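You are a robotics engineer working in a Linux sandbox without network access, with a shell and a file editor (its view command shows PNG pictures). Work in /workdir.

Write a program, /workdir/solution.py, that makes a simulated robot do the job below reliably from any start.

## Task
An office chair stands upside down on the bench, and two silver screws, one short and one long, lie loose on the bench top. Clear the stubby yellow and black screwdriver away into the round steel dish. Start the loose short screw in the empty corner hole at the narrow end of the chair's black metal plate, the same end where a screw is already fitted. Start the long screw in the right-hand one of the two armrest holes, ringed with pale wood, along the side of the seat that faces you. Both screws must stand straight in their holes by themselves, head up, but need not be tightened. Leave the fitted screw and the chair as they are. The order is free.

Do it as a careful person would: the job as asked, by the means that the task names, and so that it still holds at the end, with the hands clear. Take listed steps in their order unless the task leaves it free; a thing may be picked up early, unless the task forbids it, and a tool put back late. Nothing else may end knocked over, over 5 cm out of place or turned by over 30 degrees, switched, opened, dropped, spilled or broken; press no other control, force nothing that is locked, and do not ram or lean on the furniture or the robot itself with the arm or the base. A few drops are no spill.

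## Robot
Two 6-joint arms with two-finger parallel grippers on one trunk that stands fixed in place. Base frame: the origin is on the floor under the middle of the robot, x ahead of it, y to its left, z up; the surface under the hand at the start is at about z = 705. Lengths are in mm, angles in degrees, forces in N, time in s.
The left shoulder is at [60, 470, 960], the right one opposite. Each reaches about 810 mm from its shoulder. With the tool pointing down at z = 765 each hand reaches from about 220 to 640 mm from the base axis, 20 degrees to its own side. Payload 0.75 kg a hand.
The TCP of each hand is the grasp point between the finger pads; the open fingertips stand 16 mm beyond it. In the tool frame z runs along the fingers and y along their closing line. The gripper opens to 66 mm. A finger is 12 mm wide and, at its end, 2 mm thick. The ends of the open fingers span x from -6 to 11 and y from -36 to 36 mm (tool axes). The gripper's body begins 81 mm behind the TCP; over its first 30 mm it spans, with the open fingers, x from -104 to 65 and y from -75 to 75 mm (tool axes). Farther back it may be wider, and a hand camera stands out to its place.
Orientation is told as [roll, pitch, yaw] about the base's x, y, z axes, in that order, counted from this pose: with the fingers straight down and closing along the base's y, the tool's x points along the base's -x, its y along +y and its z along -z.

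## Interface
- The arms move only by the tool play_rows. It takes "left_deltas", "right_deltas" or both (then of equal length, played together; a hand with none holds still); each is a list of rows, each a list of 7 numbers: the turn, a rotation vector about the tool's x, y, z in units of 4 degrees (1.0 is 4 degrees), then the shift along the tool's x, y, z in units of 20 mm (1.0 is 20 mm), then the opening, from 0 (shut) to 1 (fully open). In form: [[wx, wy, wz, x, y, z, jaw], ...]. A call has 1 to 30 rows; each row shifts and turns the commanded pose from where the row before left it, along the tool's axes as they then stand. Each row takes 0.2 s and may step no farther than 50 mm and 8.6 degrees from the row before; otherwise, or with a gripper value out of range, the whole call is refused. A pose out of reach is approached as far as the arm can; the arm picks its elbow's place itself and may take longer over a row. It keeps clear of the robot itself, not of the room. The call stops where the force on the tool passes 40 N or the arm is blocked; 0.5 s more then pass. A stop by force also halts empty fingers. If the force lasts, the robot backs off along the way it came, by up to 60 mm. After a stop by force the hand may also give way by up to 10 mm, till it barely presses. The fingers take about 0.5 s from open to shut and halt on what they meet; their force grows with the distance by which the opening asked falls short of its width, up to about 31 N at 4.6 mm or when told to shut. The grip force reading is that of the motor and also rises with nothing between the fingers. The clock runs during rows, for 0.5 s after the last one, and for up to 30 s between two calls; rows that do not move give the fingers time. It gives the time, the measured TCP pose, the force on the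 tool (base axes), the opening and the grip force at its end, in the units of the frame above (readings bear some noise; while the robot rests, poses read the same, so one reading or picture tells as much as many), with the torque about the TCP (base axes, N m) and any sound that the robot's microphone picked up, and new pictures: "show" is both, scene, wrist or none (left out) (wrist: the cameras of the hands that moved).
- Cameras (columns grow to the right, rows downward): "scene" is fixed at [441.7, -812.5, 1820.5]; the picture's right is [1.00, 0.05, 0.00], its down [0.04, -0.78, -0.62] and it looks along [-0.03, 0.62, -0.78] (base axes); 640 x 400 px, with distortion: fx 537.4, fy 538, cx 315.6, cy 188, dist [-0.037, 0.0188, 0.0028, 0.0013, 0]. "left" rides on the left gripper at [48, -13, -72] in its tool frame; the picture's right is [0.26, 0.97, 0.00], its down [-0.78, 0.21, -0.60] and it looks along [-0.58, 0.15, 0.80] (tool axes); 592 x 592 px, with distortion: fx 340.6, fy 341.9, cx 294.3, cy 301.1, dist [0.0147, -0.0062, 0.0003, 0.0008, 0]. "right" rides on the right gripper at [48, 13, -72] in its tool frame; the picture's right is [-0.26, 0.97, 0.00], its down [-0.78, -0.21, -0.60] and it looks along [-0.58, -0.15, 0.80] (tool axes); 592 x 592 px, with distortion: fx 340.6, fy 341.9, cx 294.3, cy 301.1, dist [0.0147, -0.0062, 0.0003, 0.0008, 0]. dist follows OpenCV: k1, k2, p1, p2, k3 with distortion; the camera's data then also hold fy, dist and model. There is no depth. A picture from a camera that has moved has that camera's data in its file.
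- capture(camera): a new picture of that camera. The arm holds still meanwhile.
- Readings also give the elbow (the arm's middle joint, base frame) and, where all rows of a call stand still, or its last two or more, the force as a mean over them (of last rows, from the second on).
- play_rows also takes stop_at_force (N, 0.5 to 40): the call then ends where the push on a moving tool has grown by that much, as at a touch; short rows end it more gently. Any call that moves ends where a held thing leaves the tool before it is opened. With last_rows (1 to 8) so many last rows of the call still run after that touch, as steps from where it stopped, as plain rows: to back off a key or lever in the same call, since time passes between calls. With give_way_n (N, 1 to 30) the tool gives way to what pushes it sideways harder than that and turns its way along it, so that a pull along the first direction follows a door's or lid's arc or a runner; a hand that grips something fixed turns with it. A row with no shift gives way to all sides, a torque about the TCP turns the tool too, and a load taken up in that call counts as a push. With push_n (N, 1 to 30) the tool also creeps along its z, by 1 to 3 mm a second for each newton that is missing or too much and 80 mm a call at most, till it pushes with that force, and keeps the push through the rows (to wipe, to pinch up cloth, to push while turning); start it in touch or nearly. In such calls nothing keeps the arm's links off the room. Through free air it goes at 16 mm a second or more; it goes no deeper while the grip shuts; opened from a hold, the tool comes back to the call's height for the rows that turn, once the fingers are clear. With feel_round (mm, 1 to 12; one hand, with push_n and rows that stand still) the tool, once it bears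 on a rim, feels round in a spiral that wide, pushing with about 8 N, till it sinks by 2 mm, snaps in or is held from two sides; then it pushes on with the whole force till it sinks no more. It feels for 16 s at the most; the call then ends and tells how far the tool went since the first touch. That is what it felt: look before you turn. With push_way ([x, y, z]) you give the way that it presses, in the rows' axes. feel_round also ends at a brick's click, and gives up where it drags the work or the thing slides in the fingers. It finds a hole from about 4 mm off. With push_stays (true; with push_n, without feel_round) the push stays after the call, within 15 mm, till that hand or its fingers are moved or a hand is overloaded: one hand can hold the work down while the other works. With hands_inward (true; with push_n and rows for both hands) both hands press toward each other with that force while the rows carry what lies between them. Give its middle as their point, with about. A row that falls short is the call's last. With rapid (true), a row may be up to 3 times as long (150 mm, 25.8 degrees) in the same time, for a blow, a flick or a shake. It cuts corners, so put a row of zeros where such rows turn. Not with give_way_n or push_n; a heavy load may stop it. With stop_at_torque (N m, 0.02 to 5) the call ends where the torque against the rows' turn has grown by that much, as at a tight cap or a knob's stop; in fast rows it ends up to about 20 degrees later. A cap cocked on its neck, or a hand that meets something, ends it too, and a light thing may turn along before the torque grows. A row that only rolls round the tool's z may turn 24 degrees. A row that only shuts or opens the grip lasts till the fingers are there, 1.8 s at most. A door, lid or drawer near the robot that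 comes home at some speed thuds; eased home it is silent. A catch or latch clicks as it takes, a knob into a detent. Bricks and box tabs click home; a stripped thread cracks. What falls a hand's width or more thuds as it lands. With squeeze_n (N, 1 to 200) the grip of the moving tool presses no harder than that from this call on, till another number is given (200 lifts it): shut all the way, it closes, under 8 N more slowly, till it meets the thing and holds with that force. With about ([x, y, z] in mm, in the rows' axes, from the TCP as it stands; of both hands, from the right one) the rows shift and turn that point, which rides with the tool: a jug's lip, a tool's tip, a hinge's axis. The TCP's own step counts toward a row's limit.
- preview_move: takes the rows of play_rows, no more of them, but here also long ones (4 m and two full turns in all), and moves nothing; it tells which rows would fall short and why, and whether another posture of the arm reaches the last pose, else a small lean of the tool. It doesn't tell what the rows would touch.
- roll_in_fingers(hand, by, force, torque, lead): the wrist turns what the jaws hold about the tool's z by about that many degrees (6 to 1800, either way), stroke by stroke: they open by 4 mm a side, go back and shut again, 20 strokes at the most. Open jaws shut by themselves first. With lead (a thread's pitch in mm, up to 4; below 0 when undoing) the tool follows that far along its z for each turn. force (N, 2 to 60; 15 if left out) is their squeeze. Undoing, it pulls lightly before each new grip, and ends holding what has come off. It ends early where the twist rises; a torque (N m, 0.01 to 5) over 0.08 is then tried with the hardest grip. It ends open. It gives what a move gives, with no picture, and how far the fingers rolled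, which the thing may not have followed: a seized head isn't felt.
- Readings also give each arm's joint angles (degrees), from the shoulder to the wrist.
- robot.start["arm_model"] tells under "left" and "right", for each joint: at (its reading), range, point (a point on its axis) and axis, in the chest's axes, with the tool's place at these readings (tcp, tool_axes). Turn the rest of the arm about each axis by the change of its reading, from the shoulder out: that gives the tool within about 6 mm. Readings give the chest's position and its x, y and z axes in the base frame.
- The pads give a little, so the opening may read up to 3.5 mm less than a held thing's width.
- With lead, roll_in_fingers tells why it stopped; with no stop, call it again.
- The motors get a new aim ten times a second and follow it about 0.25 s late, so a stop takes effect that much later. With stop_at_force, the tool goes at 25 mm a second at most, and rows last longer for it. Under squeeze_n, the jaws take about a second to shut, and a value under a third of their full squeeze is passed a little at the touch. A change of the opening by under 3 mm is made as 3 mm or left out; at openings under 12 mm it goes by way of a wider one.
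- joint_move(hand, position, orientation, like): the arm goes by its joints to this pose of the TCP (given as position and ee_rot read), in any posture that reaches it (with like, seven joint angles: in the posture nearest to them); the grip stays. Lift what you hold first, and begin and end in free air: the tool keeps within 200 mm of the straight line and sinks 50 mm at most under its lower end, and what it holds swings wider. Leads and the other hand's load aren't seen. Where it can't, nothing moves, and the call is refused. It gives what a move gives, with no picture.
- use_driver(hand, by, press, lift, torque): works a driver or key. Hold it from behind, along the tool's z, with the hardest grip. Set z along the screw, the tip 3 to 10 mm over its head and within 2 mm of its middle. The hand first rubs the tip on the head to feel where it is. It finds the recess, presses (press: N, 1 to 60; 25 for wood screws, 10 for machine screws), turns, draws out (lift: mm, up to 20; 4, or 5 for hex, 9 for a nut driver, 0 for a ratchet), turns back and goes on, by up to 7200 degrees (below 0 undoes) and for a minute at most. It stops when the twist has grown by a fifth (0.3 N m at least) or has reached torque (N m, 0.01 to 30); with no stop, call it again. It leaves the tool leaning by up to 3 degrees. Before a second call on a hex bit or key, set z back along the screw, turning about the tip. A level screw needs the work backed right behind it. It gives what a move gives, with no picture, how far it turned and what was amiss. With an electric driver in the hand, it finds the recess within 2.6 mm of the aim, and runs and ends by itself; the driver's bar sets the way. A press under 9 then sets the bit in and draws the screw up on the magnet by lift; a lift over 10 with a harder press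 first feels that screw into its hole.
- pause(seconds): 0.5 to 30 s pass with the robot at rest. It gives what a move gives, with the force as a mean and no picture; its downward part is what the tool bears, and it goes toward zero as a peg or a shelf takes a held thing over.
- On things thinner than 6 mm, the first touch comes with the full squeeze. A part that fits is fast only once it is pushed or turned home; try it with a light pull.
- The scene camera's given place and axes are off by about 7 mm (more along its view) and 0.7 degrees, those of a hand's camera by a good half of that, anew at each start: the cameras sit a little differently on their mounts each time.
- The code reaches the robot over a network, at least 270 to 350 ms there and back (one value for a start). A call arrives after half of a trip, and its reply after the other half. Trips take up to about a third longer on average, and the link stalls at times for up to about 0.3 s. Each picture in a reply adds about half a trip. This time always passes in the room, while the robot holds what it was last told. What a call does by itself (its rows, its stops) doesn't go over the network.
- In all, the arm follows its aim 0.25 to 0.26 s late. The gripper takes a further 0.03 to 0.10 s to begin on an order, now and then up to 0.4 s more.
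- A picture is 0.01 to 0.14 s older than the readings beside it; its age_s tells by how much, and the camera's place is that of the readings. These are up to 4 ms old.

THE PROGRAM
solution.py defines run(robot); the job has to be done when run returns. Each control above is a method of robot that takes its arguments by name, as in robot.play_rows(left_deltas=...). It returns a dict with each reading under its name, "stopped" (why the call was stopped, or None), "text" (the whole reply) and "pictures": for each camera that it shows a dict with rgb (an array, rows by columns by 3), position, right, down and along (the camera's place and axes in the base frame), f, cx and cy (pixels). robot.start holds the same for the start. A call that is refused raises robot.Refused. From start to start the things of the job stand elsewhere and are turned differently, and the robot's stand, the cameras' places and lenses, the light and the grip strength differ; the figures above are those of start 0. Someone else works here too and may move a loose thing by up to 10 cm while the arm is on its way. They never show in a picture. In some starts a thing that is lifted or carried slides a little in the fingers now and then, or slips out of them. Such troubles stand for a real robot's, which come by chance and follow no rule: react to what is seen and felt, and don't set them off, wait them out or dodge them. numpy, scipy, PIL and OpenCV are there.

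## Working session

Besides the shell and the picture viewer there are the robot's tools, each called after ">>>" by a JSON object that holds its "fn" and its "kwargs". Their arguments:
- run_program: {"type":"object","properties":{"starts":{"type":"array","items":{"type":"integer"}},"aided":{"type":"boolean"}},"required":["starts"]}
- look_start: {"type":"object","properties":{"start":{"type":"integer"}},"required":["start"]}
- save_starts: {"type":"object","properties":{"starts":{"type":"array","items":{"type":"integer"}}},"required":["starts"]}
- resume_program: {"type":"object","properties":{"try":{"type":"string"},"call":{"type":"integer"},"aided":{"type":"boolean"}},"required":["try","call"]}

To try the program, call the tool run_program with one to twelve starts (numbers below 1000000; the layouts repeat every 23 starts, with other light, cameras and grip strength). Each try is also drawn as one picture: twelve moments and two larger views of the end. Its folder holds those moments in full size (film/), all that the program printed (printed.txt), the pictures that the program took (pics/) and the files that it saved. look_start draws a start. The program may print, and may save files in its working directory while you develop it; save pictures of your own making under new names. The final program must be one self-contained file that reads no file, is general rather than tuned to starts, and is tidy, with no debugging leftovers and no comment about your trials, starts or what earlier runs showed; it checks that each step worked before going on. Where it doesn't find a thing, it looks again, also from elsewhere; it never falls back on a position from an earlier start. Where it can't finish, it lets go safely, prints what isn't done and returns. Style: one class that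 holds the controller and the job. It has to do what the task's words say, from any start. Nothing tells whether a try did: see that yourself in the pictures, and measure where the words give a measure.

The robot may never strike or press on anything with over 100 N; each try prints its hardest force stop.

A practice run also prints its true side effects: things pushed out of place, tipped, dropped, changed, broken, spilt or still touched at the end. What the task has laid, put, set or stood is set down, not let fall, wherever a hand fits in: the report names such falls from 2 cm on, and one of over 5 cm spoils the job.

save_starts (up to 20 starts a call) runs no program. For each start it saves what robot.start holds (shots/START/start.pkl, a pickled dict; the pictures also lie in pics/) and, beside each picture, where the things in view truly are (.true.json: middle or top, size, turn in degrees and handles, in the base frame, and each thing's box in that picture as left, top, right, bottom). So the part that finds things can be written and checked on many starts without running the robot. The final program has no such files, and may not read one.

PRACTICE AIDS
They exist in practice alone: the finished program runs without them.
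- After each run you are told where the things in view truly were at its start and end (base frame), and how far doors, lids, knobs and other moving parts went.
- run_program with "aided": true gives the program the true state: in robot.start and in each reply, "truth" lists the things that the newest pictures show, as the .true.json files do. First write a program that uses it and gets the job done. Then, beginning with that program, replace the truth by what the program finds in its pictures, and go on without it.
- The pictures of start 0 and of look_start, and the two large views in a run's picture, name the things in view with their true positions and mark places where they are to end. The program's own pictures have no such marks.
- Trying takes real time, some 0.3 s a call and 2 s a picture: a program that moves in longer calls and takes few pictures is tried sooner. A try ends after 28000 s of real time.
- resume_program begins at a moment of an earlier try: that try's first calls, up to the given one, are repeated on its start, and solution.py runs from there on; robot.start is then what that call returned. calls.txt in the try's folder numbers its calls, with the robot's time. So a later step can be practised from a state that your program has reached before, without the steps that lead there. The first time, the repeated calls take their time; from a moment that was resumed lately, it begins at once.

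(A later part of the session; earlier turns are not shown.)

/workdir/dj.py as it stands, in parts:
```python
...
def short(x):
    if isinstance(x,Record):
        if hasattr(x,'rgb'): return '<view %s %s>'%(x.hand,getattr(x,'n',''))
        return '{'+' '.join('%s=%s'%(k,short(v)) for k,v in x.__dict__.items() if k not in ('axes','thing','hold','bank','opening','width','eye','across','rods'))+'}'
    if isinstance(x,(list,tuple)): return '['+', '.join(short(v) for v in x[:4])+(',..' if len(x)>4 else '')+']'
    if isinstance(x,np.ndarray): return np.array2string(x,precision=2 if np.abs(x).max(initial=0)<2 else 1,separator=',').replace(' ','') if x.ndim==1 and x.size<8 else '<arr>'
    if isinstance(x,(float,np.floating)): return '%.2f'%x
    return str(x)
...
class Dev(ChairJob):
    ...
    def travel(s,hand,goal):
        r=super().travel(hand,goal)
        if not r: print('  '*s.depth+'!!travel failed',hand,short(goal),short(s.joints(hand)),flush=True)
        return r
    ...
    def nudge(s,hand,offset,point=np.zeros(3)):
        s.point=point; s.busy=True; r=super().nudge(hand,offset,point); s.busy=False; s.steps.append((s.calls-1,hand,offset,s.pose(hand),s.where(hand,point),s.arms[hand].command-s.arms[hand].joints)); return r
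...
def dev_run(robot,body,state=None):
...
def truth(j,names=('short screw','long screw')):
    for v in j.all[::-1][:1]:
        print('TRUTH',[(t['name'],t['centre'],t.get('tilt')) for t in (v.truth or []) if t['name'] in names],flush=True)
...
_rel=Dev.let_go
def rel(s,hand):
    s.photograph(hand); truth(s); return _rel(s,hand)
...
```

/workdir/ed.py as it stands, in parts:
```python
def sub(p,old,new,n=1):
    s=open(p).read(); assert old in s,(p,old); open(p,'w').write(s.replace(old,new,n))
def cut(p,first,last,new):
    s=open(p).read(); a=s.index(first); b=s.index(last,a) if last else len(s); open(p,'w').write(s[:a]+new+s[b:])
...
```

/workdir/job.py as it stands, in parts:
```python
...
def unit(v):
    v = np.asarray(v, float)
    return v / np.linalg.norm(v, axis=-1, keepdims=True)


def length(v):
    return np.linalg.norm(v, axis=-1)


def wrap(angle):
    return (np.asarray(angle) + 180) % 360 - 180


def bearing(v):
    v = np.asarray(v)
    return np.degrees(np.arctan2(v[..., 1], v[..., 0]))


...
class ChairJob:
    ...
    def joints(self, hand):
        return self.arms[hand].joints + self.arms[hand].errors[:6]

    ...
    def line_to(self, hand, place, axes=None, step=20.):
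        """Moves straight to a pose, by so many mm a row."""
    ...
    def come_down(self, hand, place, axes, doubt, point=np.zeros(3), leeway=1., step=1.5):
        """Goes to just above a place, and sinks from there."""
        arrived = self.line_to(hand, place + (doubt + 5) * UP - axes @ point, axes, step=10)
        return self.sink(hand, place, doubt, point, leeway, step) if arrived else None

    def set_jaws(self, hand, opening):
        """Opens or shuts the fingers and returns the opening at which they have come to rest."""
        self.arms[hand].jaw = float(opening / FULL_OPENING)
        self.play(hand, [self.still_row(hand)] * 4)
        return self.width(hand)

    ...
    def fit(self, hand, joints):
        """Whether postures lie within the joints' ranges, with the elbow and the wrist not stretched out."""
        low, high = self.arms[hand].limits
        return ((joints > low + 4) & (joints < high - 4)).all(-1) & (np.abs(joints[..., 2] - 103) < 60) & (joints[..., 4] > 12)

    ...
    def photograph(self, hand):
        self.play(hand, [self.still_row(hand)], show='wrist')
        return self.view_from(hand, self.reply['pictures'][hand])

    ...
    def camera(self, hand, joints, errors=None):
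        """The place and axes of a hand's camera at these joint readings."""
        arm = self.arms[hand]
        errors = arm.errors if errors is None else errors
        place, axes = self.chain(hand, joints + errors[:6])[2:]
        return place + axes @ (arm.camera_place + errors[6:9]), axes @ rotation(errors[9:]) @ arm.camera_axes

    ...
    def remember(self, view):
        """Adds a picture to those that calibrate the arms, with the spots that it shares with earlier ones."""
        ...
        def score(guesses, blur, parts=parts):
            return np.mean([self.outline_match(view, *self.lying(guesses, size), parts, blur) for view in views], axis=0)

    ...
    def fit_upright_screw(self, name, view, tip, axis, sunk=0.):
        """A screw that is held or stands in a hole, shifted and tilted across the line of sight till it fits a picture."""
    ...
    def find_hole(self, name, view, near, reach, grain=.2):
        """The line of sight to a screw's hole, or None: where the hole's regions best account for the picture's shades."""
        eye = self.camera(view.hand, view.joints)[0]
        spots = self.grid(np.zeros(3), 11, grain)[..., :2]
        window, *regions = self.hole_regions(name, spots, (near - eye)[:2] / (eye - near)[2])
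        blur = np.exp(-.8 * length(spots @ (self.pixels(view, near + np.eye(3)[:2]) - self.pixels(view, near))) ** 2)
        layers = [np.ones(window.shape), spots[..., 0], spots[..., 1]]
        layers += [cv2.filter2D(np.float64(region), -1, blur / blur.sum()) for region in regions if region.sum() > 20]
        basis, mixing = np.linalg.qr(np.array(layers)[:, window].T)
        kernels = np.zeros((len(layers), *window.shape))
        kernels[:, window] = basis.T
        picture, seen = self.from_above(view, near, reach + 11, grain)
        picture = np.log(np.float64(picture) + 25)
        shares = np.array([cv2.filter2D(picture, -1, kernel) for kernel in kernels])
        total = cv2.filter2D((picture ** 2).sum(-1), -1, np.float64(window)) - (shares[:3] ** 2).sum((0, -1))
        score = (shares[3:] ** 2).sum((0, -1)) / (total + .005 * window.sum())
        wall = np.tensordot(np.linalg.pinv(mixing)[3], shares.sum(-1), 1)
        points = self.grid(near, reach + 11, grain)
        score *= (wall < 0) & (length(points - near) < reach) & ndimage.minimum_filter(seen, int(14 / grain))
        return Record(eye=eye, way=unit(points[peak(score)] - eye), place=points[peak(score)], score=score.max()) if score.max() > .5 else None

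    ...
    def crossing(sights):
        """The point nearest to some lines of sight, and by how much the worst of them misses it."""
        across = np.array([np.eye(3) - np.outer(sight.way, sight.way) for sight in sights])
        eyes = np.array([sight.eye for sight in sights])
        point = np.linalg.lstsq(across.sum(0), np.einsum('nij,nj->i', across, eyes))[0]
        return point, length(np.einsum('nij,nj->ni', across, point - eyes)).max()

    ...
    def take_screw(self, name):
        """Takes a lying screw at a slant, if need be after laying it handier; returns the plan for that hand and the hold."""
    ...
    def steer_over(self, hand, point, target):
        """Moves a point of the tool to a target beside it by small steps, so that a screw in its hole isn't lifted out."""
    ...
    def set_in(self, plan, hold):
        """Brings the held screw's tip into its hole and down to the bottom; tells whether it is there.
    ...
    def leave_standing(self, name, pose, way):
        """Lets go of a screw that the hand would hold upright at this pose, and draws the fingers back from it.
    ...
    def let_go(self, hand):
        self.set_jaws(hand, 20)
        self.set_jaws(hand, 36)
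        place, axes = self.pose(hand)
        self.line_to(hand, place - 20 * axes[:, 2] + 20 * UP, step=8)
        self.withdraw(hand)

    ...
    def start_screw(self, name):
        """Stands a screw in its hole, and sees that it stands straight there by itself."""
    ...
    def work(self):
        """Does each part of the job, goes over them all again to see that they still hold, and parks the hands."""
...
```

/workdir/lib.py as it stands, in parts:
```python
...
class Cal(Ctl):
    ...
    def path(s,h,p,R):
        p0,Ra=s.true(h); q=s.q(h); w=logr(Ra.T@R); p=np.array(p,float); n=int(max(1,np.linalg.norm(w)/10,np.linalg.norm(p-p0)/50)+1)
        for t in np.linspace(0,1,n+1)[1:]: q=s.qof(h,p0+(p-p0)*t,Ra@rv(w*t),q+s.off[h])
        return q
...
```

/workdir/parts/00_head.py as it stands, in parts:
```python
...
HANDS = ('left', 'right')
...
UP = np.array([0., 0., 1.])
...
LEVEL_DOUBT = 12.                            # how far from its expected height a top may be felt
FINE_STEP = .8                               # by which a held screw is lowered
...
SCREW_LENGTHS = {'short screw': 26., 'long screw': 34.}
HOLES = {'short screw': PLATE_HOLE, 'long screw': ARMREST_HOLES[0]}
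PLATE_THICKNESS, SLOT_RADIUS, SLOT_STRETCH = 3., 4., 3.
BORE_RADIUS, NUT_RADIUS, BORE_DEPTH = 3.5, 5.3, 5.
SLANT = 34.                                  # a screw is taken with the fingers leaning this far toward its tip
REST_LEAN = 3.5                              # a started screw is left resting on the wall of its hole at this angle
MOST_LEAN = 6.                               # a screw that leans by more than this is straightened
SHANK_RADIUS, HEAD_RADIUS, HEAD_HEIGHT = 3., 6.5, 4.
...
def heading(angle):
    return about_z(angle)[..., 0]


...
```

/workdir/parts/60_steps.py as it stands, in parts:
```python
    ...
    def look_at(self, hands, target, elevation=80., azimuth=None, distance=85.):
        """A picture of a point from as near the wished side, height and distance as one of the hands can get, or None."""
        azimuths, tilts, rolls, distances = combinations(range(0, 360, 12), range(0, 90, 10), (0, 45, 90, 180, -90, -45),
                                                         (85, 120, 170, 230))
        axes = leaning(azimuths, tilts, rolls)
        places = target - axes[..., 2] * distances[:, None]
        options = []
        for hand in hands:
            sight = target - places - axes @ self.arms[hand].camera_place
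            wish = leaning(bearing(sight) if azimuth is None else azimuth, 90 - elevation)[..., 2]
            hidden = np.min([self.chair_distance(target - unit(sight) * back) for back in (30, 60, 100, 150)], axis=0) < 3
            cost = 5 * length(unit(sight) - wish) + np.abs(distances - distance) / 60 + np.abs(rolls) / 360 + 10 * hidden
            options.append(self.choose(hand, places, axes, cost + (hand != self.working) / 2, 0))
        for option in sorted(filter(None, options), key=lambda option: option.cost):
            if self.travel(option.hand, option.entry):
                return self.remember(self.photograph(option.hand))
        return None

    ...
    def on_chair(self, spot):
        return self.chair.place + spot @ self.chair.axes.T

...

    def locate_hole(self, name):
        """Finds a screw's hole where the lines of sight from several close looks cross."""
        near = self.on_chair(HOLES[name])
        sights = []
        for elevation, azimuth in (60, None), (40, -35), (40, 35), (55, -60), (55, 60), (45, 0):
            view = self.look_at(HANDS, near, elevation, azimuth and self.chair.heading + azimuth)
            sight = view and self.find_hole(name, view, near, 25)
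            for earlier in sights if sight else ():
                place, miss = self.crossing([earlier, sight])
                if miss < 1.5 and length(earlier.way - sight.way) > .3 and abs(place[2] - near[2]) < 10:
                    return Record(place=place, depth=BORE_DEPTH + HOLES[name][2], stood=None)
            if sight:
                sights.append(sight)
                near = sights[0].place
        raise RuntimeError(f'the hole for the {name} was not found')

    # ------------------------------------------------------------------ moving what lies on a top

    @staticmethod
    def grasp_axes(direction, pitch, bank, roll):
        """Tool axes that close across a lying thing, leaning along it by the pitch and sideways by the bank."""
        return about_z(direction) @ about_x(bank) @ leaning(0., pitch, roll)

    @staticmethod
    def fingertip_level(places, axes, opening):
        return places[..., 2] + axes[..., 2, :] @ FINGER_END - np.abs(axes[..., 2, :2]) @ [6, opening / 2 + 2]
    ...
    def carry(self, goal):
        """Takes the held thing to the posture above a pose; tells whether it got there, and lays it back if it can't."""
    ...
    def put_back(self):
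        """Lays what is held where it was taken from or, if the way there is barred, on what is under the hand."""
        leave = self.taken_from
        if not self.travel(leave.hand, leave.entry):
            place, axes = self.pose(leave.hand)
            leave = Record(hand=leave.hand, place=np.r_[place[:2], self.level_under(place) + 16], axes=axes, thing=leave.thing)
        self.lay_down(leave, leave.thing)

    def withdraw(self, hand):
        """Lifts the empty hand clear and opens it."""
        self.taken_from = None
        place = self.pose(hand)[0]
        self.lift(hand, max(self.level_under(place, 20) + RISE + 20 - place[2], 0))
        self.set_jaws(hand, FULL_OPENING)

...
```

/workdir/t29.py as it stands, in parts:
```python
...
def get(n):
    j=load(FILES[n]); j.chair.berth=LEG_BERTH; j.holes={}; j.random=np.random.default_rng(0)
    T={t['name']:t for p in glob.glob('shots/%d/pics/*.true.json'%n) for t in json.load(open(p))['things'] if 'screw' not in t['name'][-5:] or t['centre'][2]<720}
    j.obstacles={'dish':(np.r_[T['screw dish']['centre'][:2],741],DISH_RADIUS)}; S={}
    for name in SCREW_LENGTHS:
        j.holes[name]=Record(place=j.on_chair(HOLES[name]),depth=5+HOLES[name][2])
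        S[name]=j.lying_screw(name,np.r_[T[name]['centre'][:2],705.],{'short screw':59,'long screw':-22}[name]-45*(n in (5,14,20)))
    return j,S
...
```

```bash
cd /workdir && cat parts/70_screws.py; cat dj.py; cat ed.py; cat mk.sh lg.sh t18.py
```

```text
    # ------------------------------------------------------------------ starting the screws

    @staticmethod
    def upright(axes, hold):
        """The nearest tool axes with which the held screw stands head up."""
        return rotation(np.degrees(np.cross(axes @ hold.axis, UP))) @ axes

    def slanted_grasps(self, screw, grips, directions):
        """The poses that take a screw by its head with the shank standing out ahead of the fingers, in the camera's sight."""
        axes = self.grasp_axes(directions, SLANT, 0., 180.)
        return self.grasp_places(grips, axes, grips[..., 2] - (screw.grip - screw.place)[2], screw.opening), axes

    def plan_insertions(self, name):
        """For each hand that can set a screw in its hole, the best pose, with the hold that a slanted grasp gives.

        If a leg of the chair is in the way of both, the berth that the legs are given is narrowed.
        """
        hole, screw = self.holes[name], self.lying_screw(name, np.zeros(3), 0.)
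        hold = self.hold_of(screw, *self.slanted_grasps(screw, screw.grip, 0.))
        azimuths = np.arange(-120., 121, 2)
        axes = self.upright(leaning(azimuths, 85 - SLANT), hold)
        places = hole.place - hole.depth * UP - axes @ hold.tip
        for self.chair.berth in LEG_BERTH, LEG_BERTH / 2, 0.:
            plans = [self.choose(hand, places, axes, np.abs(azimuths - bearing(hole.place - arm.shoulder)) / 30, 60.)
                     for hand, arm in self.arms.items()]
            plans = sorted(filter(None, plans), key=lambda plan: plan.cost)
            if plans:
                return [plan for plan in plans if plan.cost < plans[0].cost + 3]
        raise RuntimeError('no hand reaches its hole')

    def lay_handy(self, screw, plans):
        """Lays a screw on bare bench or cloth, turned so that a hand which reaches its hole can take it at a slant.

        If no hand gets it to such a place, it is laid where one of those hands can at least take it over.
        """
        spots = np.vstack([self.random.permutation(self.bare_bench)[:400], self.on_chair(HANDY_SPOTS)])
        for name, place in self.last_seen.items():
            spots = spots[length(spots - place) > {'dish': DISH_RADIUS + 45, screw.name: 0}.get(name, 65)]
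        index, directions = combinations(range(len(spots)), range(0, 360, 15))
        floors = spots[index.astype(int)]
        grips = floors + (screw.grip - screw.place)[2] * UP
        slanted = [self.slanted_grasps(screw, grips, directions + turn) for turn in (-10, 10)]
        straight = self.grasp_axes(directions, 0., 0., 0.)
        cost = np.min([plan.cost + np.minimum(np.max([self.rate(plan.hand, *grasps, RISE) for grasps in slanted], axis=0),
                                              self.rate(plan.hand, floors + 16 * UP, straight, RISE) + 12) for plan in plans], axis=0)
        good = np.isfinite(cost)
        take, leave = self.plan_transfer(screw, grips[good], directions[good], (cost + length(grips - screw.grip) / 200)[good])
        if self.pick_up(screw, take) and self.carry(leave):
            self.lay_down(leave, screw)

    def take_screw(self, name):
        """Takes a lying screw at a slant, if need be after laying it handier; returns the plan for that hand and the hold."""
        plans = self.plan_insertions(name)
        for _ in range(3):
            self.obstacles['dish'] = self.locate('dish').place + (DISH_FLOOR + 2 * HANDLE_RADIUS) * UP, DISH_RADIUS
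            screw = self.locate(name)
            for plan in plans:
                take = self.choose(plan.hand, *self.slanted_grasps(screw, screw.grip[None], np.array([screw.heading])), np.zeros(1))
                if take and take.cost < 4:
                    return plan, self.pick_up(screw, take)
            self.lay_handy(screw, plans)
        return None, None

    def hover(self, plan, hold, spot):
        """Holds the screw upright with its tip at a spot, and returns a picture from there.

        Pictures from several heights tell how it sits in the fingers; more are taken if the newest disagrees.
        """
        hand = plan.hand
        for rise in (18, 9, 0, 13, 5, 0)[2 * bool(hold.tips):]:
            axes = self.upright(plan.axes, hold)
            self.line_to(hand, spot + rise * UP - axes @ hold.tip, axes, step=10)
            view = self.photograph(hand)
            place, axes = self.pose(hand)
            fit = self.fit_upright_screw(hold.name, view, place + axes @ hold.tip, axes @ hold.axis)
            tip, clarity = self.find_tip(view, fit.tip, fit.axis)
            if fit.score > .08 and clarity > .3:
                hold.tips.append((tip - place) @ axes)
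                hold.tip = np.median(hold.tips[-3:], axis=0) if len(hold.tips) > 2 else hold.tip
                hold.axis = unit(hold.axis * [1, 0, 1] - hold.tip * [0, 1, 0] / SCREW_LENGTHS[hold.name])
                if rise == 0 and len(hold.tips) > 2 and length(hold.tips[-1] - hold.tip) < .6:
                    break
        return view

    def steer_over(self, hand, point, target):
        """Moves a point of the tool to a target beside it by small steps, so that a screw in its hole isn't lifted out."""
        for _ in range(20):
            error = target - self.where(hand, point)
            step = error[:2] * min(.7, 1 / length(error[:2]))
            rising = error[2] < -.5 or (error[2] < .5 and step @ self.pose(hand)[1][:2, 2] > .3)
            if (length(error[:2]) < .9 and error[2] > -.7) or not self.nudge(hand, np.r_[step, -1.2 * rising], point):
                break

    def set_in(self, plan, hold):
        """Brings the held screw's tip into its hole and down to the bottom; tells whether it is there.

        The tip first touches down short of the hole, which tells how far along the line of sight the hole is; this is
        done again if the screw shifts in the fingers. Then the tip is set lightly on the likeliest place that hasn't
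        been tried yet, again and again, till it sinks.
        """
        hand, hole = plan.hand, self.holes[hold.name]
        forward = heading(bearing(plan.axes[:, 2]))
        guesses = self.random.normal(0, [.9, .45, 0], (600, 3)) @ about_z(bearing(forward)).T
        top = None
        first_tip = gauged_tip = hold.tip
        for _ in range(16):
            view = self.hover(plan, hold, hole.place + 14 * UP - 7 * forward * (top is None))
            if not self.still_held() or len(hold.tips) < 3 or abs((hold.tip - first_tip) @ hold.axis) > 4:
                return False
            sight = self.find_hole(hold.name, view, hole.place, 10)
            if not sight:
                continue
            if top is None or abs((hold.tip - gauged_tip) @ hold.axis) > .7:
                tip = self.come_down(hand, sight.place - 7 * forward, self.upright(plan.axes, hold), 6, hold.tip, 3., FINE_STEP)
                if tip is not None and abs(tip[2] - sight.place[2]) < 7:
                    hole.place = sight.place + sight.way * (tip[2] - sight.place[2]) / sight.way[2]
                    top, gauged_tip = hole.place[2], hold.tip
            else:
                hole.place = sight.place
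                aim = guesses[np.exp(-4 * length(guesses - guesses[:, None]) ** 2).sum(1).argmax()]
                self.line_to(hand, self.pose(hand)[0] + hole.place + 8 * UP + 2 * forward - self.where(hand, hold.tip), step=10)
                tip = self.sink(hand, hole.place + aim - HOLES[hold.name][2] * UP, BORE_DEPTH + 1, hold.tip, .3, FINE_STEP)
                if tip is None:
                    continue
                if tip[2] < top - hole.depth + 1.5:
                    return True
                guesses = guesses[length((guesses + hole.place - tip)[:, :2]) > self.random.uniform(0, .7, len(guesses))]
            self.nudge(hand, 6 * UP, hold.tip)
        return False

    def leave_standing(self, name, pose, way):
        """Lets go of a screw that the hand would hold upright at this pose, and draws the fingers back from it.

        A loose screw doesn't balance on its tip, so it is first moved this way till it rests on the wall of its hole.
        """
        hand, hole = pose.hand, self.holes[name]
        corner = heading(self.chair.heading + 45 + 90 * ((bearing(way) - self.chair.heading) // 90))
        self.steer_over(hand, np.zeros(3), pose.place + corner * (.7 + SCREW_LENGTHS[name] * np.radians(REST_LEAN)))
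        self.let_go(hand)
        hole.stood = pose
        self.obstacles[name] = hole.place + (SCREW_LENGTHS[name] - hole.depth) * UP, 2 * HEAD_RADIUS

    def let_go(self, hand):
        self.set_jaws(hand, 20)
        self.set_jaws(hand, 36)
        place, axes = self.pose(hand)
        self.line_to(hand, place - 20 * axes[:, 2] + 20 * UP, step=8)
        self.withdraw(hand)

    def inspect(self, name):
        """The axis of the screw that stands in this hole, from looks from several sides; None if none stands there."""
        hole = self.holes[name]
        fits, misses = [], 0
        for azimuth in -40, 40, -70, 70, 0:
            view = self.look_at(HANDS, hole.place + 10 * UP, 30, self.chair.heading + azimuth)
            fit = view and self.fit_upright_screw(name, view, hole.place - hole.depth * UP, UP, hole.depth)
            if fit and fit.score > .08 and abs(fit.raised) < 3.5:
                fits.append(fit)
            else:
                misses += 1
            sides = np.array([fit.across for fit in fits])
            if misses > 2 or (len(fits) > 1 and np.linalg.svd(sides)[1][1] > .45):
                break
        if len(fits) < 2:
            return None
        return unit(UP + np.linalg.lstsq(sides, np.tan(np.radians([fit.lean for fit in fits])), rcond=.1)[0])

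    def insert(self, name):
        """Fetches a lying screw and leaves it in its hole, or else lays it back."""
        plan, hold = self.take_screw(name)
        if hold and self.carry(plan):
            if self.set_in(plan, hold):
                plan.place, plan.axes = self.pose(plan.hand)
                self.leave_standing(name, plan, -plan.axes[:, 2])
                self.last_seen[name] = self.holes[name].place
            elif self.taken_from:
                self.put_back()

    def straighten(self, name, axis):
        """Takes a leaning screw by its head again, which rights it sideways, and moves the head back over the hole."""
        pose = self.holes[name].stood
        forward = heading(bearing(pose.axes[:, 2]))
        lean = forward * (axis @ forward) * (SCREW_LENGTHS[name] - HEAD_HEIGHT / 2)
        if not self.travel(pose.hand, pose.entry):
            return
        self.set_jaws(pose.hand, 36)
        if self.come_down(pose.hand, pose.place + lean / 2, pose.axes, 0, step=FINE_STEP) is None:
            self.withdraw(pose.hand)
            return
        self.steer_over(pose.hand, np.zeros(3), pose.place + lean / 2)
        pose.place = pose.place + forward * ((self.pose(pose.hand)[0] - lean - pose.place) @ forward)
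        self.set_jaws(pose.hand, 0)
        self.leave_standing(name, pose, -axis)

    def start_screw(self, name):
        """Stands a screw in its hole, and sees that it stands straight there by itself."""
        if name not in self.holes:
            self.holes[name] = self.locate_hole(name)
        for _ in range(8):
            axis = self.holes[name].stood and self.inspect(name)
            if axis is not None and length(axis[:2]) < np.sin(np.radians(MOST_LEAN)):
                return
            self.obstacles.pop(name, None)
            if axis is None:
                self.holes[name].stood = None
                self.insert(name)
            else:
                self.straighten(name, axis)
        raise RuntimeError('it would not stand straight in its hole')

    # ------------------------------------------------------------------ the job

    def attempt(self, step, *arguments):
        """Runs a step; if it fails, lays down what the hand holds and returns the reason."""
        try:
            step(*arguments)
        except (RuntimeError, self.robot.Refused) as reason:
            if self.taken_from and step != self.put_back:
                self.attempt(self.put_back)
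            return reason
        return None

    def work(self):
        """Does each part of the job, goes over them all again to see that they still hold, and parks the hands."""
        failure = self.attempt(self.survey)
        if failure:
            print(f'Nothing is done: {failure}.')
            return
        parts = {'The screwdriver is not in the dish': (self.clear_driver,)}
        parts.update({f'The {name} is not started': (self.start_screw, name) for name in SCREW_LENGTHS})
        for _ in range(2):
            failures = {undone: self.attempt(*part) for undone, part in parts.items()}
        self.attempt(self.travel, self.working, self.parked(self.working))
        print('\n'.join(f'{undone}: {failure}.' for undone, failure in failures.items() if failure) or 'The job is done.')


def run(robot):
    ChairJob(robot).work()
import sys,pickle,time,os
from job import *
import job
np.set_printoptions(suppress=True,linewidth=200,precision=2)
class Fake:
    def __init__(s,start): s.start=start
def dump(j,name='state.pkl'):
    d={k:v for k,v in j.__dict__.items() if k not in ('robot','sift') and not callable(v)}
    pickle.dump(d,open(name,'wb'))
def load(name,robot=None,cls=ChairJob):
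    j=cls.__new__(cls); j.__dict__.update(pickle.load(open(name,'rb'))); j.sift=cv2.SIFT_create(1200, contrastThreshold=.015); j.robot=robot
    if not isinstance(getattr(j,'obstacles',None),dict): j.obstacles={}
    for h in getattr(j,'holes',{}).values():
        if not hasattr(h,'stood'): h.stood=None
    if getattr(j,'bare_bench',None) is None and hasattr(j,'last_seen'):
        vs=j.views; j.views=vs[:16]; j.bare_bench=j.find_bare_bench(j.last_seen['long screw']); j.views=vs
    if robot is not None:
        j.take_readings(robot.start)
        for a in j.arms.values(): a.command=a.joints+[0,-.9,0,0,0,0]
    return j
def draw(j,view,tip,axis,parts,half=40,z=5,centre=None):
    sight=unit(tip+12*axis-j.camera(view.hand,view.joints)[0]); ac=unit(np.cross(axis,sight)); bk=np.cross(ac,axis)*np.sign(axis@sight)
    al,r,an=parts.reshape(-1,3).T[...,None]; P=tip+al*axis+r*(np.cos(np.radians(an))*ac+np.sin(np.radians(an))*bk)
    return mark(j,view,P,tip+14*axis if centre is None else centre,half,z)
def mark(j,view,P,centre,half=40,z=5,text=''):
    u=j.pixels(view,P); c=np.round(j.pixels(view,centre)).astype(int)-half
    M=np.array([[z,0,-c[0]*z],[0,z,-c[1]*z]],float); im=cv2.warpAffine(view.rgb[...,::-1],M,(int(2*half*z),int(2*half*z)),flags=cv2.INTER_CUBIC)
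    for p in (u-c)*z: cv2.circle(im,tuple(np.round(p).astype(int)),1,(0,0,255),-1)
    cv2.putText(im,text,(3,14),0,.5,(0,255,0))
    return im
def view_of(j,path,width=66):
    import json
    d=json.load(open(path[:-4]+'.json')); hand='left' if 'left' in os.path.basename(path) else 'right'; arm=j.arms[hand]
    R=rotation(rotation_vector(np.c_[d['right'],d['down'],d['along']]))@arm.camera_axes.T; p=np.array(d['position'])-R@arm.camera_place
    d['rgb']=cv2.imread(path)[...,::-1].copy(); v=j.view_from(hand,d); v.joints=j.joints_for(hand,p,R); v.width=width
    return v
import contextlib,traceback,functools
def short(x):
    if isinstance(x,Record):
        if hasattr(x,'rgb'): return '<view %s %s>'%(x.hand,getattr(x,'n',''))
        return '{'+' '.join('%s=%s'%(k,short(v)) for k,v in x.__dict__.items() if k not in ('axes','thing','hold','bank','opening','width','eye','across','rods'))+'}'
    if isinstance(x,(list,tuple)): return '['+', '.join(short(v) for v in x[:4])+(',..' if len(x)>4 else '')+']'
    if isinstance(x,np.ndarray): return np.array2string(x,precision=2 if np.abs(x).max(initial=0)<2 else 1,separator=',').replace(' ','') if x.ndim==1 and x.size<8 else '<arr>'
    if isinstance(x,(float,np.floating)): return '%.2f'%x
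    return str(x)
TRACE='survey find locate locate_hole plan_transfer pick_up carry lay_down put_back clear_driver plan_insertions lay_handy take_screw hover aim_at creep sink find_tip set_in leave_standing straddle see_again inspect start_screw come_down find_hole fit_upright_screw set_jaws calibrate find_dish straighten insert steer_over'.split()
class Dev(ChairJob):
    depth=0
    def __init__(s,robot):
        s.all=[]; s.calls=0; s.steps=[]; super().__init__(robot)
    def take_readings(s,reply):
        super().take_readings(reply); s.calls+=1
        if reply.get('stopped'): print('  '*s.depth+'!!STOP',reply['stopped'],flush=True)
    def view_from(s,hand,picture):
        v=super().view_from(hand,picture); v.n=len(s.all); v.errors=s.arms[hand].errors; v.truth=s.reply.get('truth'); s.all.append(v); return v
    def travel(s,hand,goal):
        r=super().travel(hand,goal)
        if not r: print('  '*s.depth+'!!travel failed',hand,short(goal),short(s.joints(hand)),flush=True)
        return r
    point=np.zeros(3)
    def nudge(s,hand,offset,point=np.zeros(3)):
        s.point=point; s.busy=True; r=super().nudge(hand,offset,point); s.busy=False; s.steps.append((s.calls-1,hand,offset,s.pose(hand),s.where(hand,point),s.arms[hand].command-s.arms[hand].joints)); return r
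    def play(s,hand,rows,**o):
        r=super().play(hand,rows,**o)
        if len(rows)==1 and not o: s.steps.append((s.calls-1,hand,None,s.pose(hand),s.where(hand,s.point),None))
        return r
    def mark(s,name):
        dump(s,'at_%s.pkl'%name); print('MARK',name,'call',s.calls-1,flush=True)
def traced(name):
    f=getattr(ChairJob,name)
    def g(s,*a,**k):
        d=s.depth; s.depth+=1; t=time.time(); big=name in('locate','locate_hole','pick_up','set_in','inspect','lay_handy','clear_driver','start_screw','straighten')
        if big: print('  '*d+'>%s %s @%d'%(name,short(a[0]) if a and isinstance(a[0],str) else '',s.calls-1),flush=True)
        try: r=f(s,*a,**k)
        finally: s.depth=d
        args={'find':a[:2],'find_hole':a[1:2],'fit_upright_screw':a[1:2],'come_down':a[1:2],'sink':a[1:2],'aim_at':a[2:3],'steer_over':a[2:3],'set_jaws':a[1:2]}.get(name,())
        print('  '*d+'%s%s = %s @%d %.0fs'%(name,short(args) if args else '',short(r),s.calls-1,time.time()-t),flush=True); return r
    return g
for n in TRACE:
    if hasattr(ChairJob,n): setattr(Dev,n,traced(n))
def dev_run(robot,body,state=None):
    t=time.time()
    with contextlib.redirect_stdout(open('log.txt','w')):
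        j=load(state,robot,Dev) if state else Dev(robot)
        if state: j.calls-=1; j.depth=0
        try: body(j)
        except Exception: traceback.print_exc(file=sys.stdout)
        sys.stdout.flush()
    print('%.0f s'%(time.time()-t)); dump(j)

def truth(j,names=('short screw','long screw')):
    for v in j.all[::-1][:1]:
        print('TRUTH',[(t['name'],t['centre'],t.get('tilt')) for t in (v.truth or []) if t['name'] in names],flush=True)
_insp=Dev.inspect
def insp(s,name):
    r=_insp(s,name); truth(s,(name,)); return r
Dev.inspect=insp
_rel=Dev.let_go
def rel(s,hand):
    s.photograph(hand); truth(s); return _rel(s,hand)
Dev.let_go=rel
_att=Dev.attempt
def att(s,step,*a):
    r=_att(s,step,*a); print('ATTEMPT',a,r); s.mark('c%d'%(s.calls-1)); return r
Dev.attempt=att

_hov=Dev.hover
def hov(s,plan,hold,spot):
    r=_hov(s,plan,hold,spot); v=s.all[-1]; p,R=s.pose(plan.hand)
    t=[t for t in v.truth or [] if t['name']==hold.name and t['centre'][2]>795]
    print('  '*s.depth+'HOLD',short(hold.tip),short(hold.axis),*[('true tilt %d c %s'%(t['tilt'],short((t['centre']-p)@R))) for t in t]); return r
Dev.hover=hov
def sub(p,old,new,n=1):
    s=open(p).read(); assert old in s,(p,old); open(p,'w').write(s.replace(old,new,n))
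def cut(p,first,last,new):
    s=open(p).read(); a=s.index(first); b=s.index(last,a) if last else len(s); open(p,'w').write(s[:a]+new+s[b:])
H,K,M,P,C,F,S,T=['parts/%s.py'%n for n in ('00_head','10_kin','20_motion','30_plan','40_cam','50_find','60_steps','70_screws')]
cat /workdir/parts/*.py > /workdir/job.py
grep -v "set_jaws\|hover =\|fit_upright.*NEVER\|find_tipXX\|dish\|take_screw =" $1/log.txt | sed 's/fit_upright_screw/fus/; s/tip=[^ ]* axis=[^ ]* //; s/name=[a-z]* screw //; s/entry=[^}]*//g; s/<view \([lr]\)[a-z]* /<\1/g' | tr -s ' ' | cut -c1-${2:-170}
from dj import *
import sys
j=load(sys.argv[1]+'/state.pkl'); a,b=int(sys.argv[2]),int(sys.argv[3]); hp=j.holes[sys.argv[4]+' screw'].place; last=-9
for c,hand,off,(p,R),tip,f in j.steps:
    if a<=c<=b:
        fw=heading(bearing(R[:,2])); B=np.array([fw,np.cross(UP,fw),UP]).T
        if c>last+1: print('\n@%d'%c,end=' ')
        print('%.1f/%.1f/%.1f%s'%(*((tip-hp)@B),'' if off is None else 'v' if off[2]<0 else '^' if off[2]>0 else '*'),end=' '); last=c
```

```bash
cd /workdir && cat t29.py | head -40; cat t28.py | head -40; ls runs | tail -30; nproc
```

```text
from dj import *
import json,glob,sys
FILES=dict([(3,'runs/035_start3/at_c35.pkl'),(14,'runs/035_start14/at_c36.pkl'),(9,'runs/029_start9/at_survey.pkl')]+[(n,'runs/028_start%d/state.pkl'%n) for n in (4,2,1,5,20,0,15)])
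def get(n):
    j=load(FILES[n]); j.chair.berth=LEG_BERTH; j.holes={}; j.random=np.random.default_rng(0)
    T={t['name']:t for p in glob.glob('shots/%d/pics/*.true.json'%n) for t in json.load(open(p))['things'] if 'screw' not in t['name'][-5:] or t['centre'][2]<720}
    j.obstacles={'dish':(np.r_[T['screw dish']['centre'][:2],741],DISH_RADIUS)}; S={}
    for name in SCREW_LENGTHS:
        j.holes[name]=Record(place=j.on_chair(HOLES[name]),depth=5+HOLES[name][2])
        S[name]=j.lying_screw(name,np.r_[T[name]['centre'][:2],705.],{'short screw':59,'long screw':-22}[name]-45*(n in (5,14,20)))
    return j,S
def why(j,hand,place,axes,rise=RISE):
    out=[]
    for p,hr,b in ((place,0,8),(place+rise*UP,HEADROOM,0)):
        q=j.joints_for(hand,p,axes); low,high=j.arms[hand].limits
        if not j.fit(hand,q): out.append('J'+''.join(str(k) for k in range(6) if not(low[k]+4<q[k]<high[k]-4))+'e'*int(abs(q[2]-103)>=60)+'w'*int(q[4]<=12)); continue
        P,r=j.balls(hand,q); x,z=P[:,0],P[:,2]; o,orr=j.balls(OTHER[hand],j.parked(OTHER[hand]))
        g={'bench':z-j.bench-hr,'slab':np.hypot(np.maximum(x-SLAB_FRONT,0),np.maximum(z-SLAB_TOP,0))-5,'oth':(length(P[:,None]-o)-orr).min(-1)-10,'chair':j.chair_distance(P,hr)}
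        for k,(top,rad) in j.obstacles.items(): g[k[:4]]=np.hypot(np.maximum(length(P[:,:2]-top[:2])-rad,0),np.maximum(z-top[2],0))
        k=min(g,key=lambda k:(g[k]-r).min()); v=(g[k]-r)+b
        if v.min()<=13: out.append('%s%d:%d'%(k,v.argmin(),v.min()))
    return '/'.join(out) or 'ok%.0f'%j.rate(hand,place[None],axes[None],rise)[0]
if __name__=='__main__':
  for n in map(int,sys.argv[1:]):
    j,S=get(n); print('START',n,'legs',[round(bearing(j.chair.axes@r[3:6])) for r in j.chair.rods[3::2]])
    for name,s in S.items():
        print(name,s.place)
        for hand in HANDS:
            for roll in 0,180:
                print(' take',hand,roll,[why(j,hand,j.grasp_places(s.grip,a,705,30),a) for p in (-36,-18,0,18,36) for a in [j.grasp_axes(s.heading,p,0,roll)]])
    for hand in HANDS:
        for sp in ((-150,0,0),(-150,75,0)):
            g=j.on_chair(np.array(sp))+6.5*UP
            print(' slant',hand,sp,[why(j,hand,*j.slanted_grasps(s,g,j.chair.heading+t)) for t in range(-90,91,30)])
            for roll in 0,180: print('   lay',roll,[why(j,hand,j.grasp_places(g,a,785,30),a) for t in range(-90,91,30) for a in [j.grasp_axes(j.chair.heading+t,0,0,roll)]])
from t29 import *
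for n in FILES:
    j,S=get(n); j.views=j.views[:16]; j.bare_bench=j.find_bare_bench(S['long screw'].place)
    j.last_seen={k:s.place for k,s in S.items()}; j.last_seen['dish']=j.obstacles['dish'][0]*[1,1,0]+705*UP
    print('start',n,len(j.bare_bench))
    for name,s in S.items():
        t0=time.time(); plans=j.plan_insertions(name)
        d=[(p.hand,round(p.cost,1),round(bearing(p.axes[:,2])),round(j.rate(p.hand,*j.slanted_grasps(s,s.grip[None],np.array([s.heading])),RISE)[0],1)) for p in plans]
        def pu(screw,take): print('   take',take.hand,round(take.cost,1),end=' '); return True
        def ca(leave): print('leave',round(leave.cost,1),short(leave.place),round(bearing(leave.axes[:,1])),end=' '); return False
        j.pick_up=pu; j.carry=ca
        print(' ',name,'berth',j.chair.berth,d,end='')
        try: j.lay_handy(s,plans)
        except RuntimeError as e: print(e,end='')
        print(' %.0fs'%(time.time()-t0))
        j.obstacles[name]=(j.holes[name].place+20*UP,13); j.last_seen[name]=j.holes[name].place
027_start4
027_start5
027_start9
028_start0
028_start1
028_start15
028_start2
028_start20
028_start4
028_start5
028_start9
029_start1
029_start9
030_start9
031_start9
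032_start9
033_start9
034_start9
035_start14
035_start3
036_start3
037_start3
038_start3
039_start3
040_start3
041_start3
042_start3
043_start3
044_start3
045_start3
2
```

```bash
cd /workdir && cat > t40.py <<'E'
from t29 import *
for n in (3,1,2,9,4,14):
    j,S=get(n); j.working=None
    for name in S:
        out=[]
        for az in (-90,-60,-30,0,30,60,90):
            got=[]
            def tr(hand,goal): got.append((hand,goal)); return True
            j.travel=tr; j.photograph=lambda h:None; j.remember=lambda v:None
            tg=j.holes[name].place+10*UP
            j.look_at(HANDS,tg,33,j.chair.heading+az)
            h,q=got[0]; eye=j.camera(h,q-j.arms[h].errors[:6])[0]; s=tg-eye
            out.append('%s%4.0f/%2.0f/%3.0f'%(h[0],wrap(bearing(s)-j.chair.heading),-np.degrees(np.arcsin(unit(s)[2])),length(s)))
        print(n,name[:5],j.chair.heading,' | '.join(out))
E
time python3 t40.py
```

```text
3 short 1 l -81/26/197 | l -55/32/163 | l -24/33/163 | l   3/31/197 | r  30/30/252 | r  66/30/252 | r  76/36/203
3 long  1 l -93/26/197 | l -56/35/197 | l -32/35/197 | l   3/31/197 | r  30/44/169 | r  66/44/169 | r  90/44/169
1 short -1 l -91/27/200 | l -66/33/166 | l -29/43/166 | l  -6/33/166 | l  28/32/200 | r  57/25/202 | r  86/27/251
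1 long  -1 l -92/37/200 | l -67/36/200 | l -31/36/200 | r  -2/31/202 | r  31/35/202 | r  58/31/202 | r  91/35/202
2 short -1 l -80/38/191 | l -57/32/191 | l -34/35/157 | r  -1/32/193 | r  32/34/160 | r  59/35/160 | r  80/45/193
2 long  -1 l -91/28/191 | l -67/36/191 | l -31/36/191 | r  -1/32/193 | r  29/35/193 | r  59/32/193 | r  89/35/193
9 short -1 l -88/35/195 | l -57/32/195 | l -31/36/195 | r  -2/32/193 | r  29/35/193 | r  56/36/193 | r  80/44/193
9 long  -1 l -91/28/195 | r -62/32/193 | r -28/36/193 | r  -6/43/159 | r  29/35/193 | r  58/32/193 | r  90/43/159
4 short 0 l -92/34/196 | l -54/40/163 | l -30/40/163 | l  -0/32/163 | l  29/30/196 | l  34/37/163 | l  41/58/163
4 long  0 l -92/34/196 | l -55/30/196 | l -32/34/196 | r  -2/31/192 | r  31/43/159 | r  55/43/159 | r  94/38/192
14 short -49 r  -6/43/193 | l -36/26/248 | r  -6/43/193 | r  -2/32/193 | r  30/34/193 | r  55/30/241 | r  63/36/241
14 long  -49 l -65/34/200 | l -65/34/200 | r -28/36/193 | r  -6/43/159 | r  30/43/159 | r  58/32/193 | r  90/34/193
real	0m8.922s
user	0m8.377s
sys	0m0.636s
```

```bash
cd /workdir && cat > e1.py <<'E'
from ed import *
sub(F,"score=score.max()) if score.max() > .5 else None","score=score.max()) if score.max() > .3 else None")
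sub(S,"""            if self.travel(option.hand, option.entry):
                return self.remember(self.photograph(option.hand))""","""            if self.travel(option.hand, option.entry):
                return self.photograph(option.hand)""")
cut(S,"    def locate_hole(","    # ------------------------------------------------------------------ moving what lies",'''    def locate_hole(self, name):
        """Finds a screw's hole where the lines of sight of three low looks from different sides cross.

        The looks are kept, each with the place that it gives for the hole, to see the screw from there later.
        """
        near = self.on_chair(HOLES[name])
        sights = []
        for elevation, azimuth in product((35, 50), (-55, 0, 55, 30, -30, -80, 80)):
            view = self.look_at(HANDS, near + 10 * UP, elevation, self.chair.heading + azimuth)
            sight = view and self.find_hole(name, view, near, 25)
            if not sight:
                continue
            sight.hand, sight.posture = view.hand, self.joints(view.hand)
            for first, second in zip(*np.triu_indices(len(sights), 1)):
                looks = [sights[first], sights[second], sight]
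                place, miss = self.crossing(looks)
                spread = np.linalg.svd(unit([look.way[:2] for look in looks]))[1][1]
                if miss < 4 and spread > .7 and abs(place[2] - near[2]) < LEVEL_DOUBT:
                    for look in looks:
                        look.place = look.eye + look.way * ((place - look.eye) @ look.way)
                    return Record(place=place, looks=looks, depth=BORE_DEPTH + HOLES[name][2], stood=None)
            sights.append(sight)
        raise RuntimeError(f'the hole for the {name} was not found')

''')
sub(T,"""                if tip[2] < top - hole.depth + 1.5:
                    return True""","""                if tip[2] < top - hole.depth + 1.5:
                    plan.place, plan.axes = self.pose(hand)
                    plan.place = plan.place + (hole.place + aim - tip) * [1, 1, 0]
                    return True""")
cut(T,"    def leave_standing(","    def start_screw(",'''    def let_go(self, name, pose):
        """Opens the fingers on a screw that they would hold upright at this pose, and draws them back from it."""
        hand, hole = pose.hand, self.holes[name]
        self.set_jaws(hand, 20)
        self.set_jaws(hand, 36)
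        place, axes = self.pose(hand)
        self.line_to(hand, place - 20 * axes[:, 2] + 20 * UP, step=8)
        self.withdraw(hand)
        hole.stood, self.last_seen[name] = pose, hole.place
        self.obstacles[name] = hole.place + (SCREW_LENGTHS[name] - hole.depth) * UP, 2 * HEAD_RADIUS

    def inspect(self, name):
        """The axis of the screw that stands in this hole, as the looks that found the hole show it; None if none stands there."""
        hole, axis = self.holes[name], UP
        looks = sorted(hole.looks, key=lambda look: look.hand != self.working)
        views = [(self.photograph(look.hand), look.place) for look in looks if self.travel(look.hand, look.posture)]
        for _ in range(2):
            fits = [self.fit_upright_screw(name, view, mouth - hole.depth * axis, axis, hole.depth) for view, mouth in views]
            fits = [fit for fit in fits if fit.score > .08]
            if len(fits) < 2:
                return None
            leans = np.tan(np.radians([fit.lean for fit in fits]))
            axis = unit(axis + np.linalg.lstsq(np.array([fit.across for fit in fits]), leans, rcond=.1)[0])
        return axis if np.median([np.hypot(fit.aside, fit.raised) for fit in fits]) < 3 else None

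    def insert(self, name):
        """Fetches a lying screw and leaves it in its hole, or else lays it back."""
        plan, hold = self.take_screw(name)
        if hold and self.carry(plan):
            if self.set_in(plan, hold):
                self.let_go(name, plan)
            elif self.taken_from:
                self.put_back()

    def straighten(self, name, axis):
        """Takes a leaning screw by its head again and stands it up.

        A loose screw hardly balances on its tip. So it is first leant right over, which moves the tip to the far
        side of the hole, and then swung back to just past upright, where it rests on the wall.
        """
        pose, reach = self.holes[name].stood, SCREW_LENGTHS[name] - HEAD_HEIGHT / 2
        hand, forward, lean = pose.hand, heading(bearing(pose.axes[:, 2])), axis * [reach, reach, 0]
        if not self.travel(hand, pose.entry):
            return
        self.set_jaws(hand, 36)
        place = self.come_down(hand, pose.place + lean + UP, pose.axes, 0, step=FINE_STEP)
        if place is not None:
            self.set_jaws(hand, 0)
            upright = place - lean
            upright += np.cross(UP, forward) * ((pose.place - upright) @ np.cross(UP, forward))
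            walls = self.chair.heading + BORE_TURN
            corner = heading(walls + 45 + 90 * ((bearing(axis) - walls) // 90))
            for angle in FULL_LEAN, -REST_LEAN:
                self.steer_over(hand, upright + corner * reach * np.radians(angle))
        self.let_go(name, pose)

''')
cut(T,"    def steer_over(","    def set_in(",'''    def steer_over(self, hand, target):
        """Moves the tool to a target beside it by small steps, bearing down so that a screw in its hole isn't lifted out."""
        for _ in range(30):
            place, axes = self.pose(hand)
            error = target - place
            step = error[:2] * min(.7, 1 / length(error[:2]))
            rising = error[2] < -.5 or (error[2] < .5 and step @ axes[:2, 2] > .3)
            if (length(error[:2]) < .6 and error[2] > -.7) or not self.nudge(hand, np.r_[step, -1.2 * rising], np.zeros(3)):
                break

''')
sub(H,"""REST_LEAN = 3.5                              # a started screw is left resting on the wall of its hole at this angle
MOST_LEAN = 6. ""","""FULL_LEAN, REST_LEAN = 14., 3.5              # how far a screw can lean in its hole, and at what angle it is left to rest
MOST_LEAN = 6.5""")
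sub(H,"BORE_RADIUS, NUT_RADIUS, BORE_DEPTH = 3.5, 5.3, 5.","BORE_RADIUS, NUT_RADIUS, BORE_DEPTH, BORE_TURN = 3.5, 5.3, 5., -12.")
sub('dj.py',"""def rel(s,hand):
    s.photograph(hand); truth(s); return _rel(s,hand)""","""def rel(s,name,pose):
    s.photograph(pose.hand); truth(s,(name,)); print('  '*s.depth+'RELEASE at',short(s.pose(pose.hand)[0]-pose.place)); return _rel(s,name,pose)""")
sub('dj.py',"'steer_over':a[2:3]","'steer_over':a[1:2]")
sub('dj.py',"""[(t['name'],t['centre'],t.get('tilt')) for t in (v.truth or []) if t['name'] in names]""","""[(t['name'],t['centre'],t.get('tilt')) for t in (v.truth or []) if t['name'] in names and abs(t['centre'][2]-779)>1.5]""")
E
python3 e1.py && sh mk.sh && cat > solution.py <<'E'
import sys; sys.path.insert(0,'/workdir')
from dj import *
def run(robot): dev_run(robot,lambda j: j.work())
E
python3 -c "import dj"; grep -n "MOST_LEAN" parts/00_head.py
```

```text
54:MOST_LEAN = 6.5                              # a screw that leans by more than this is straightened
```

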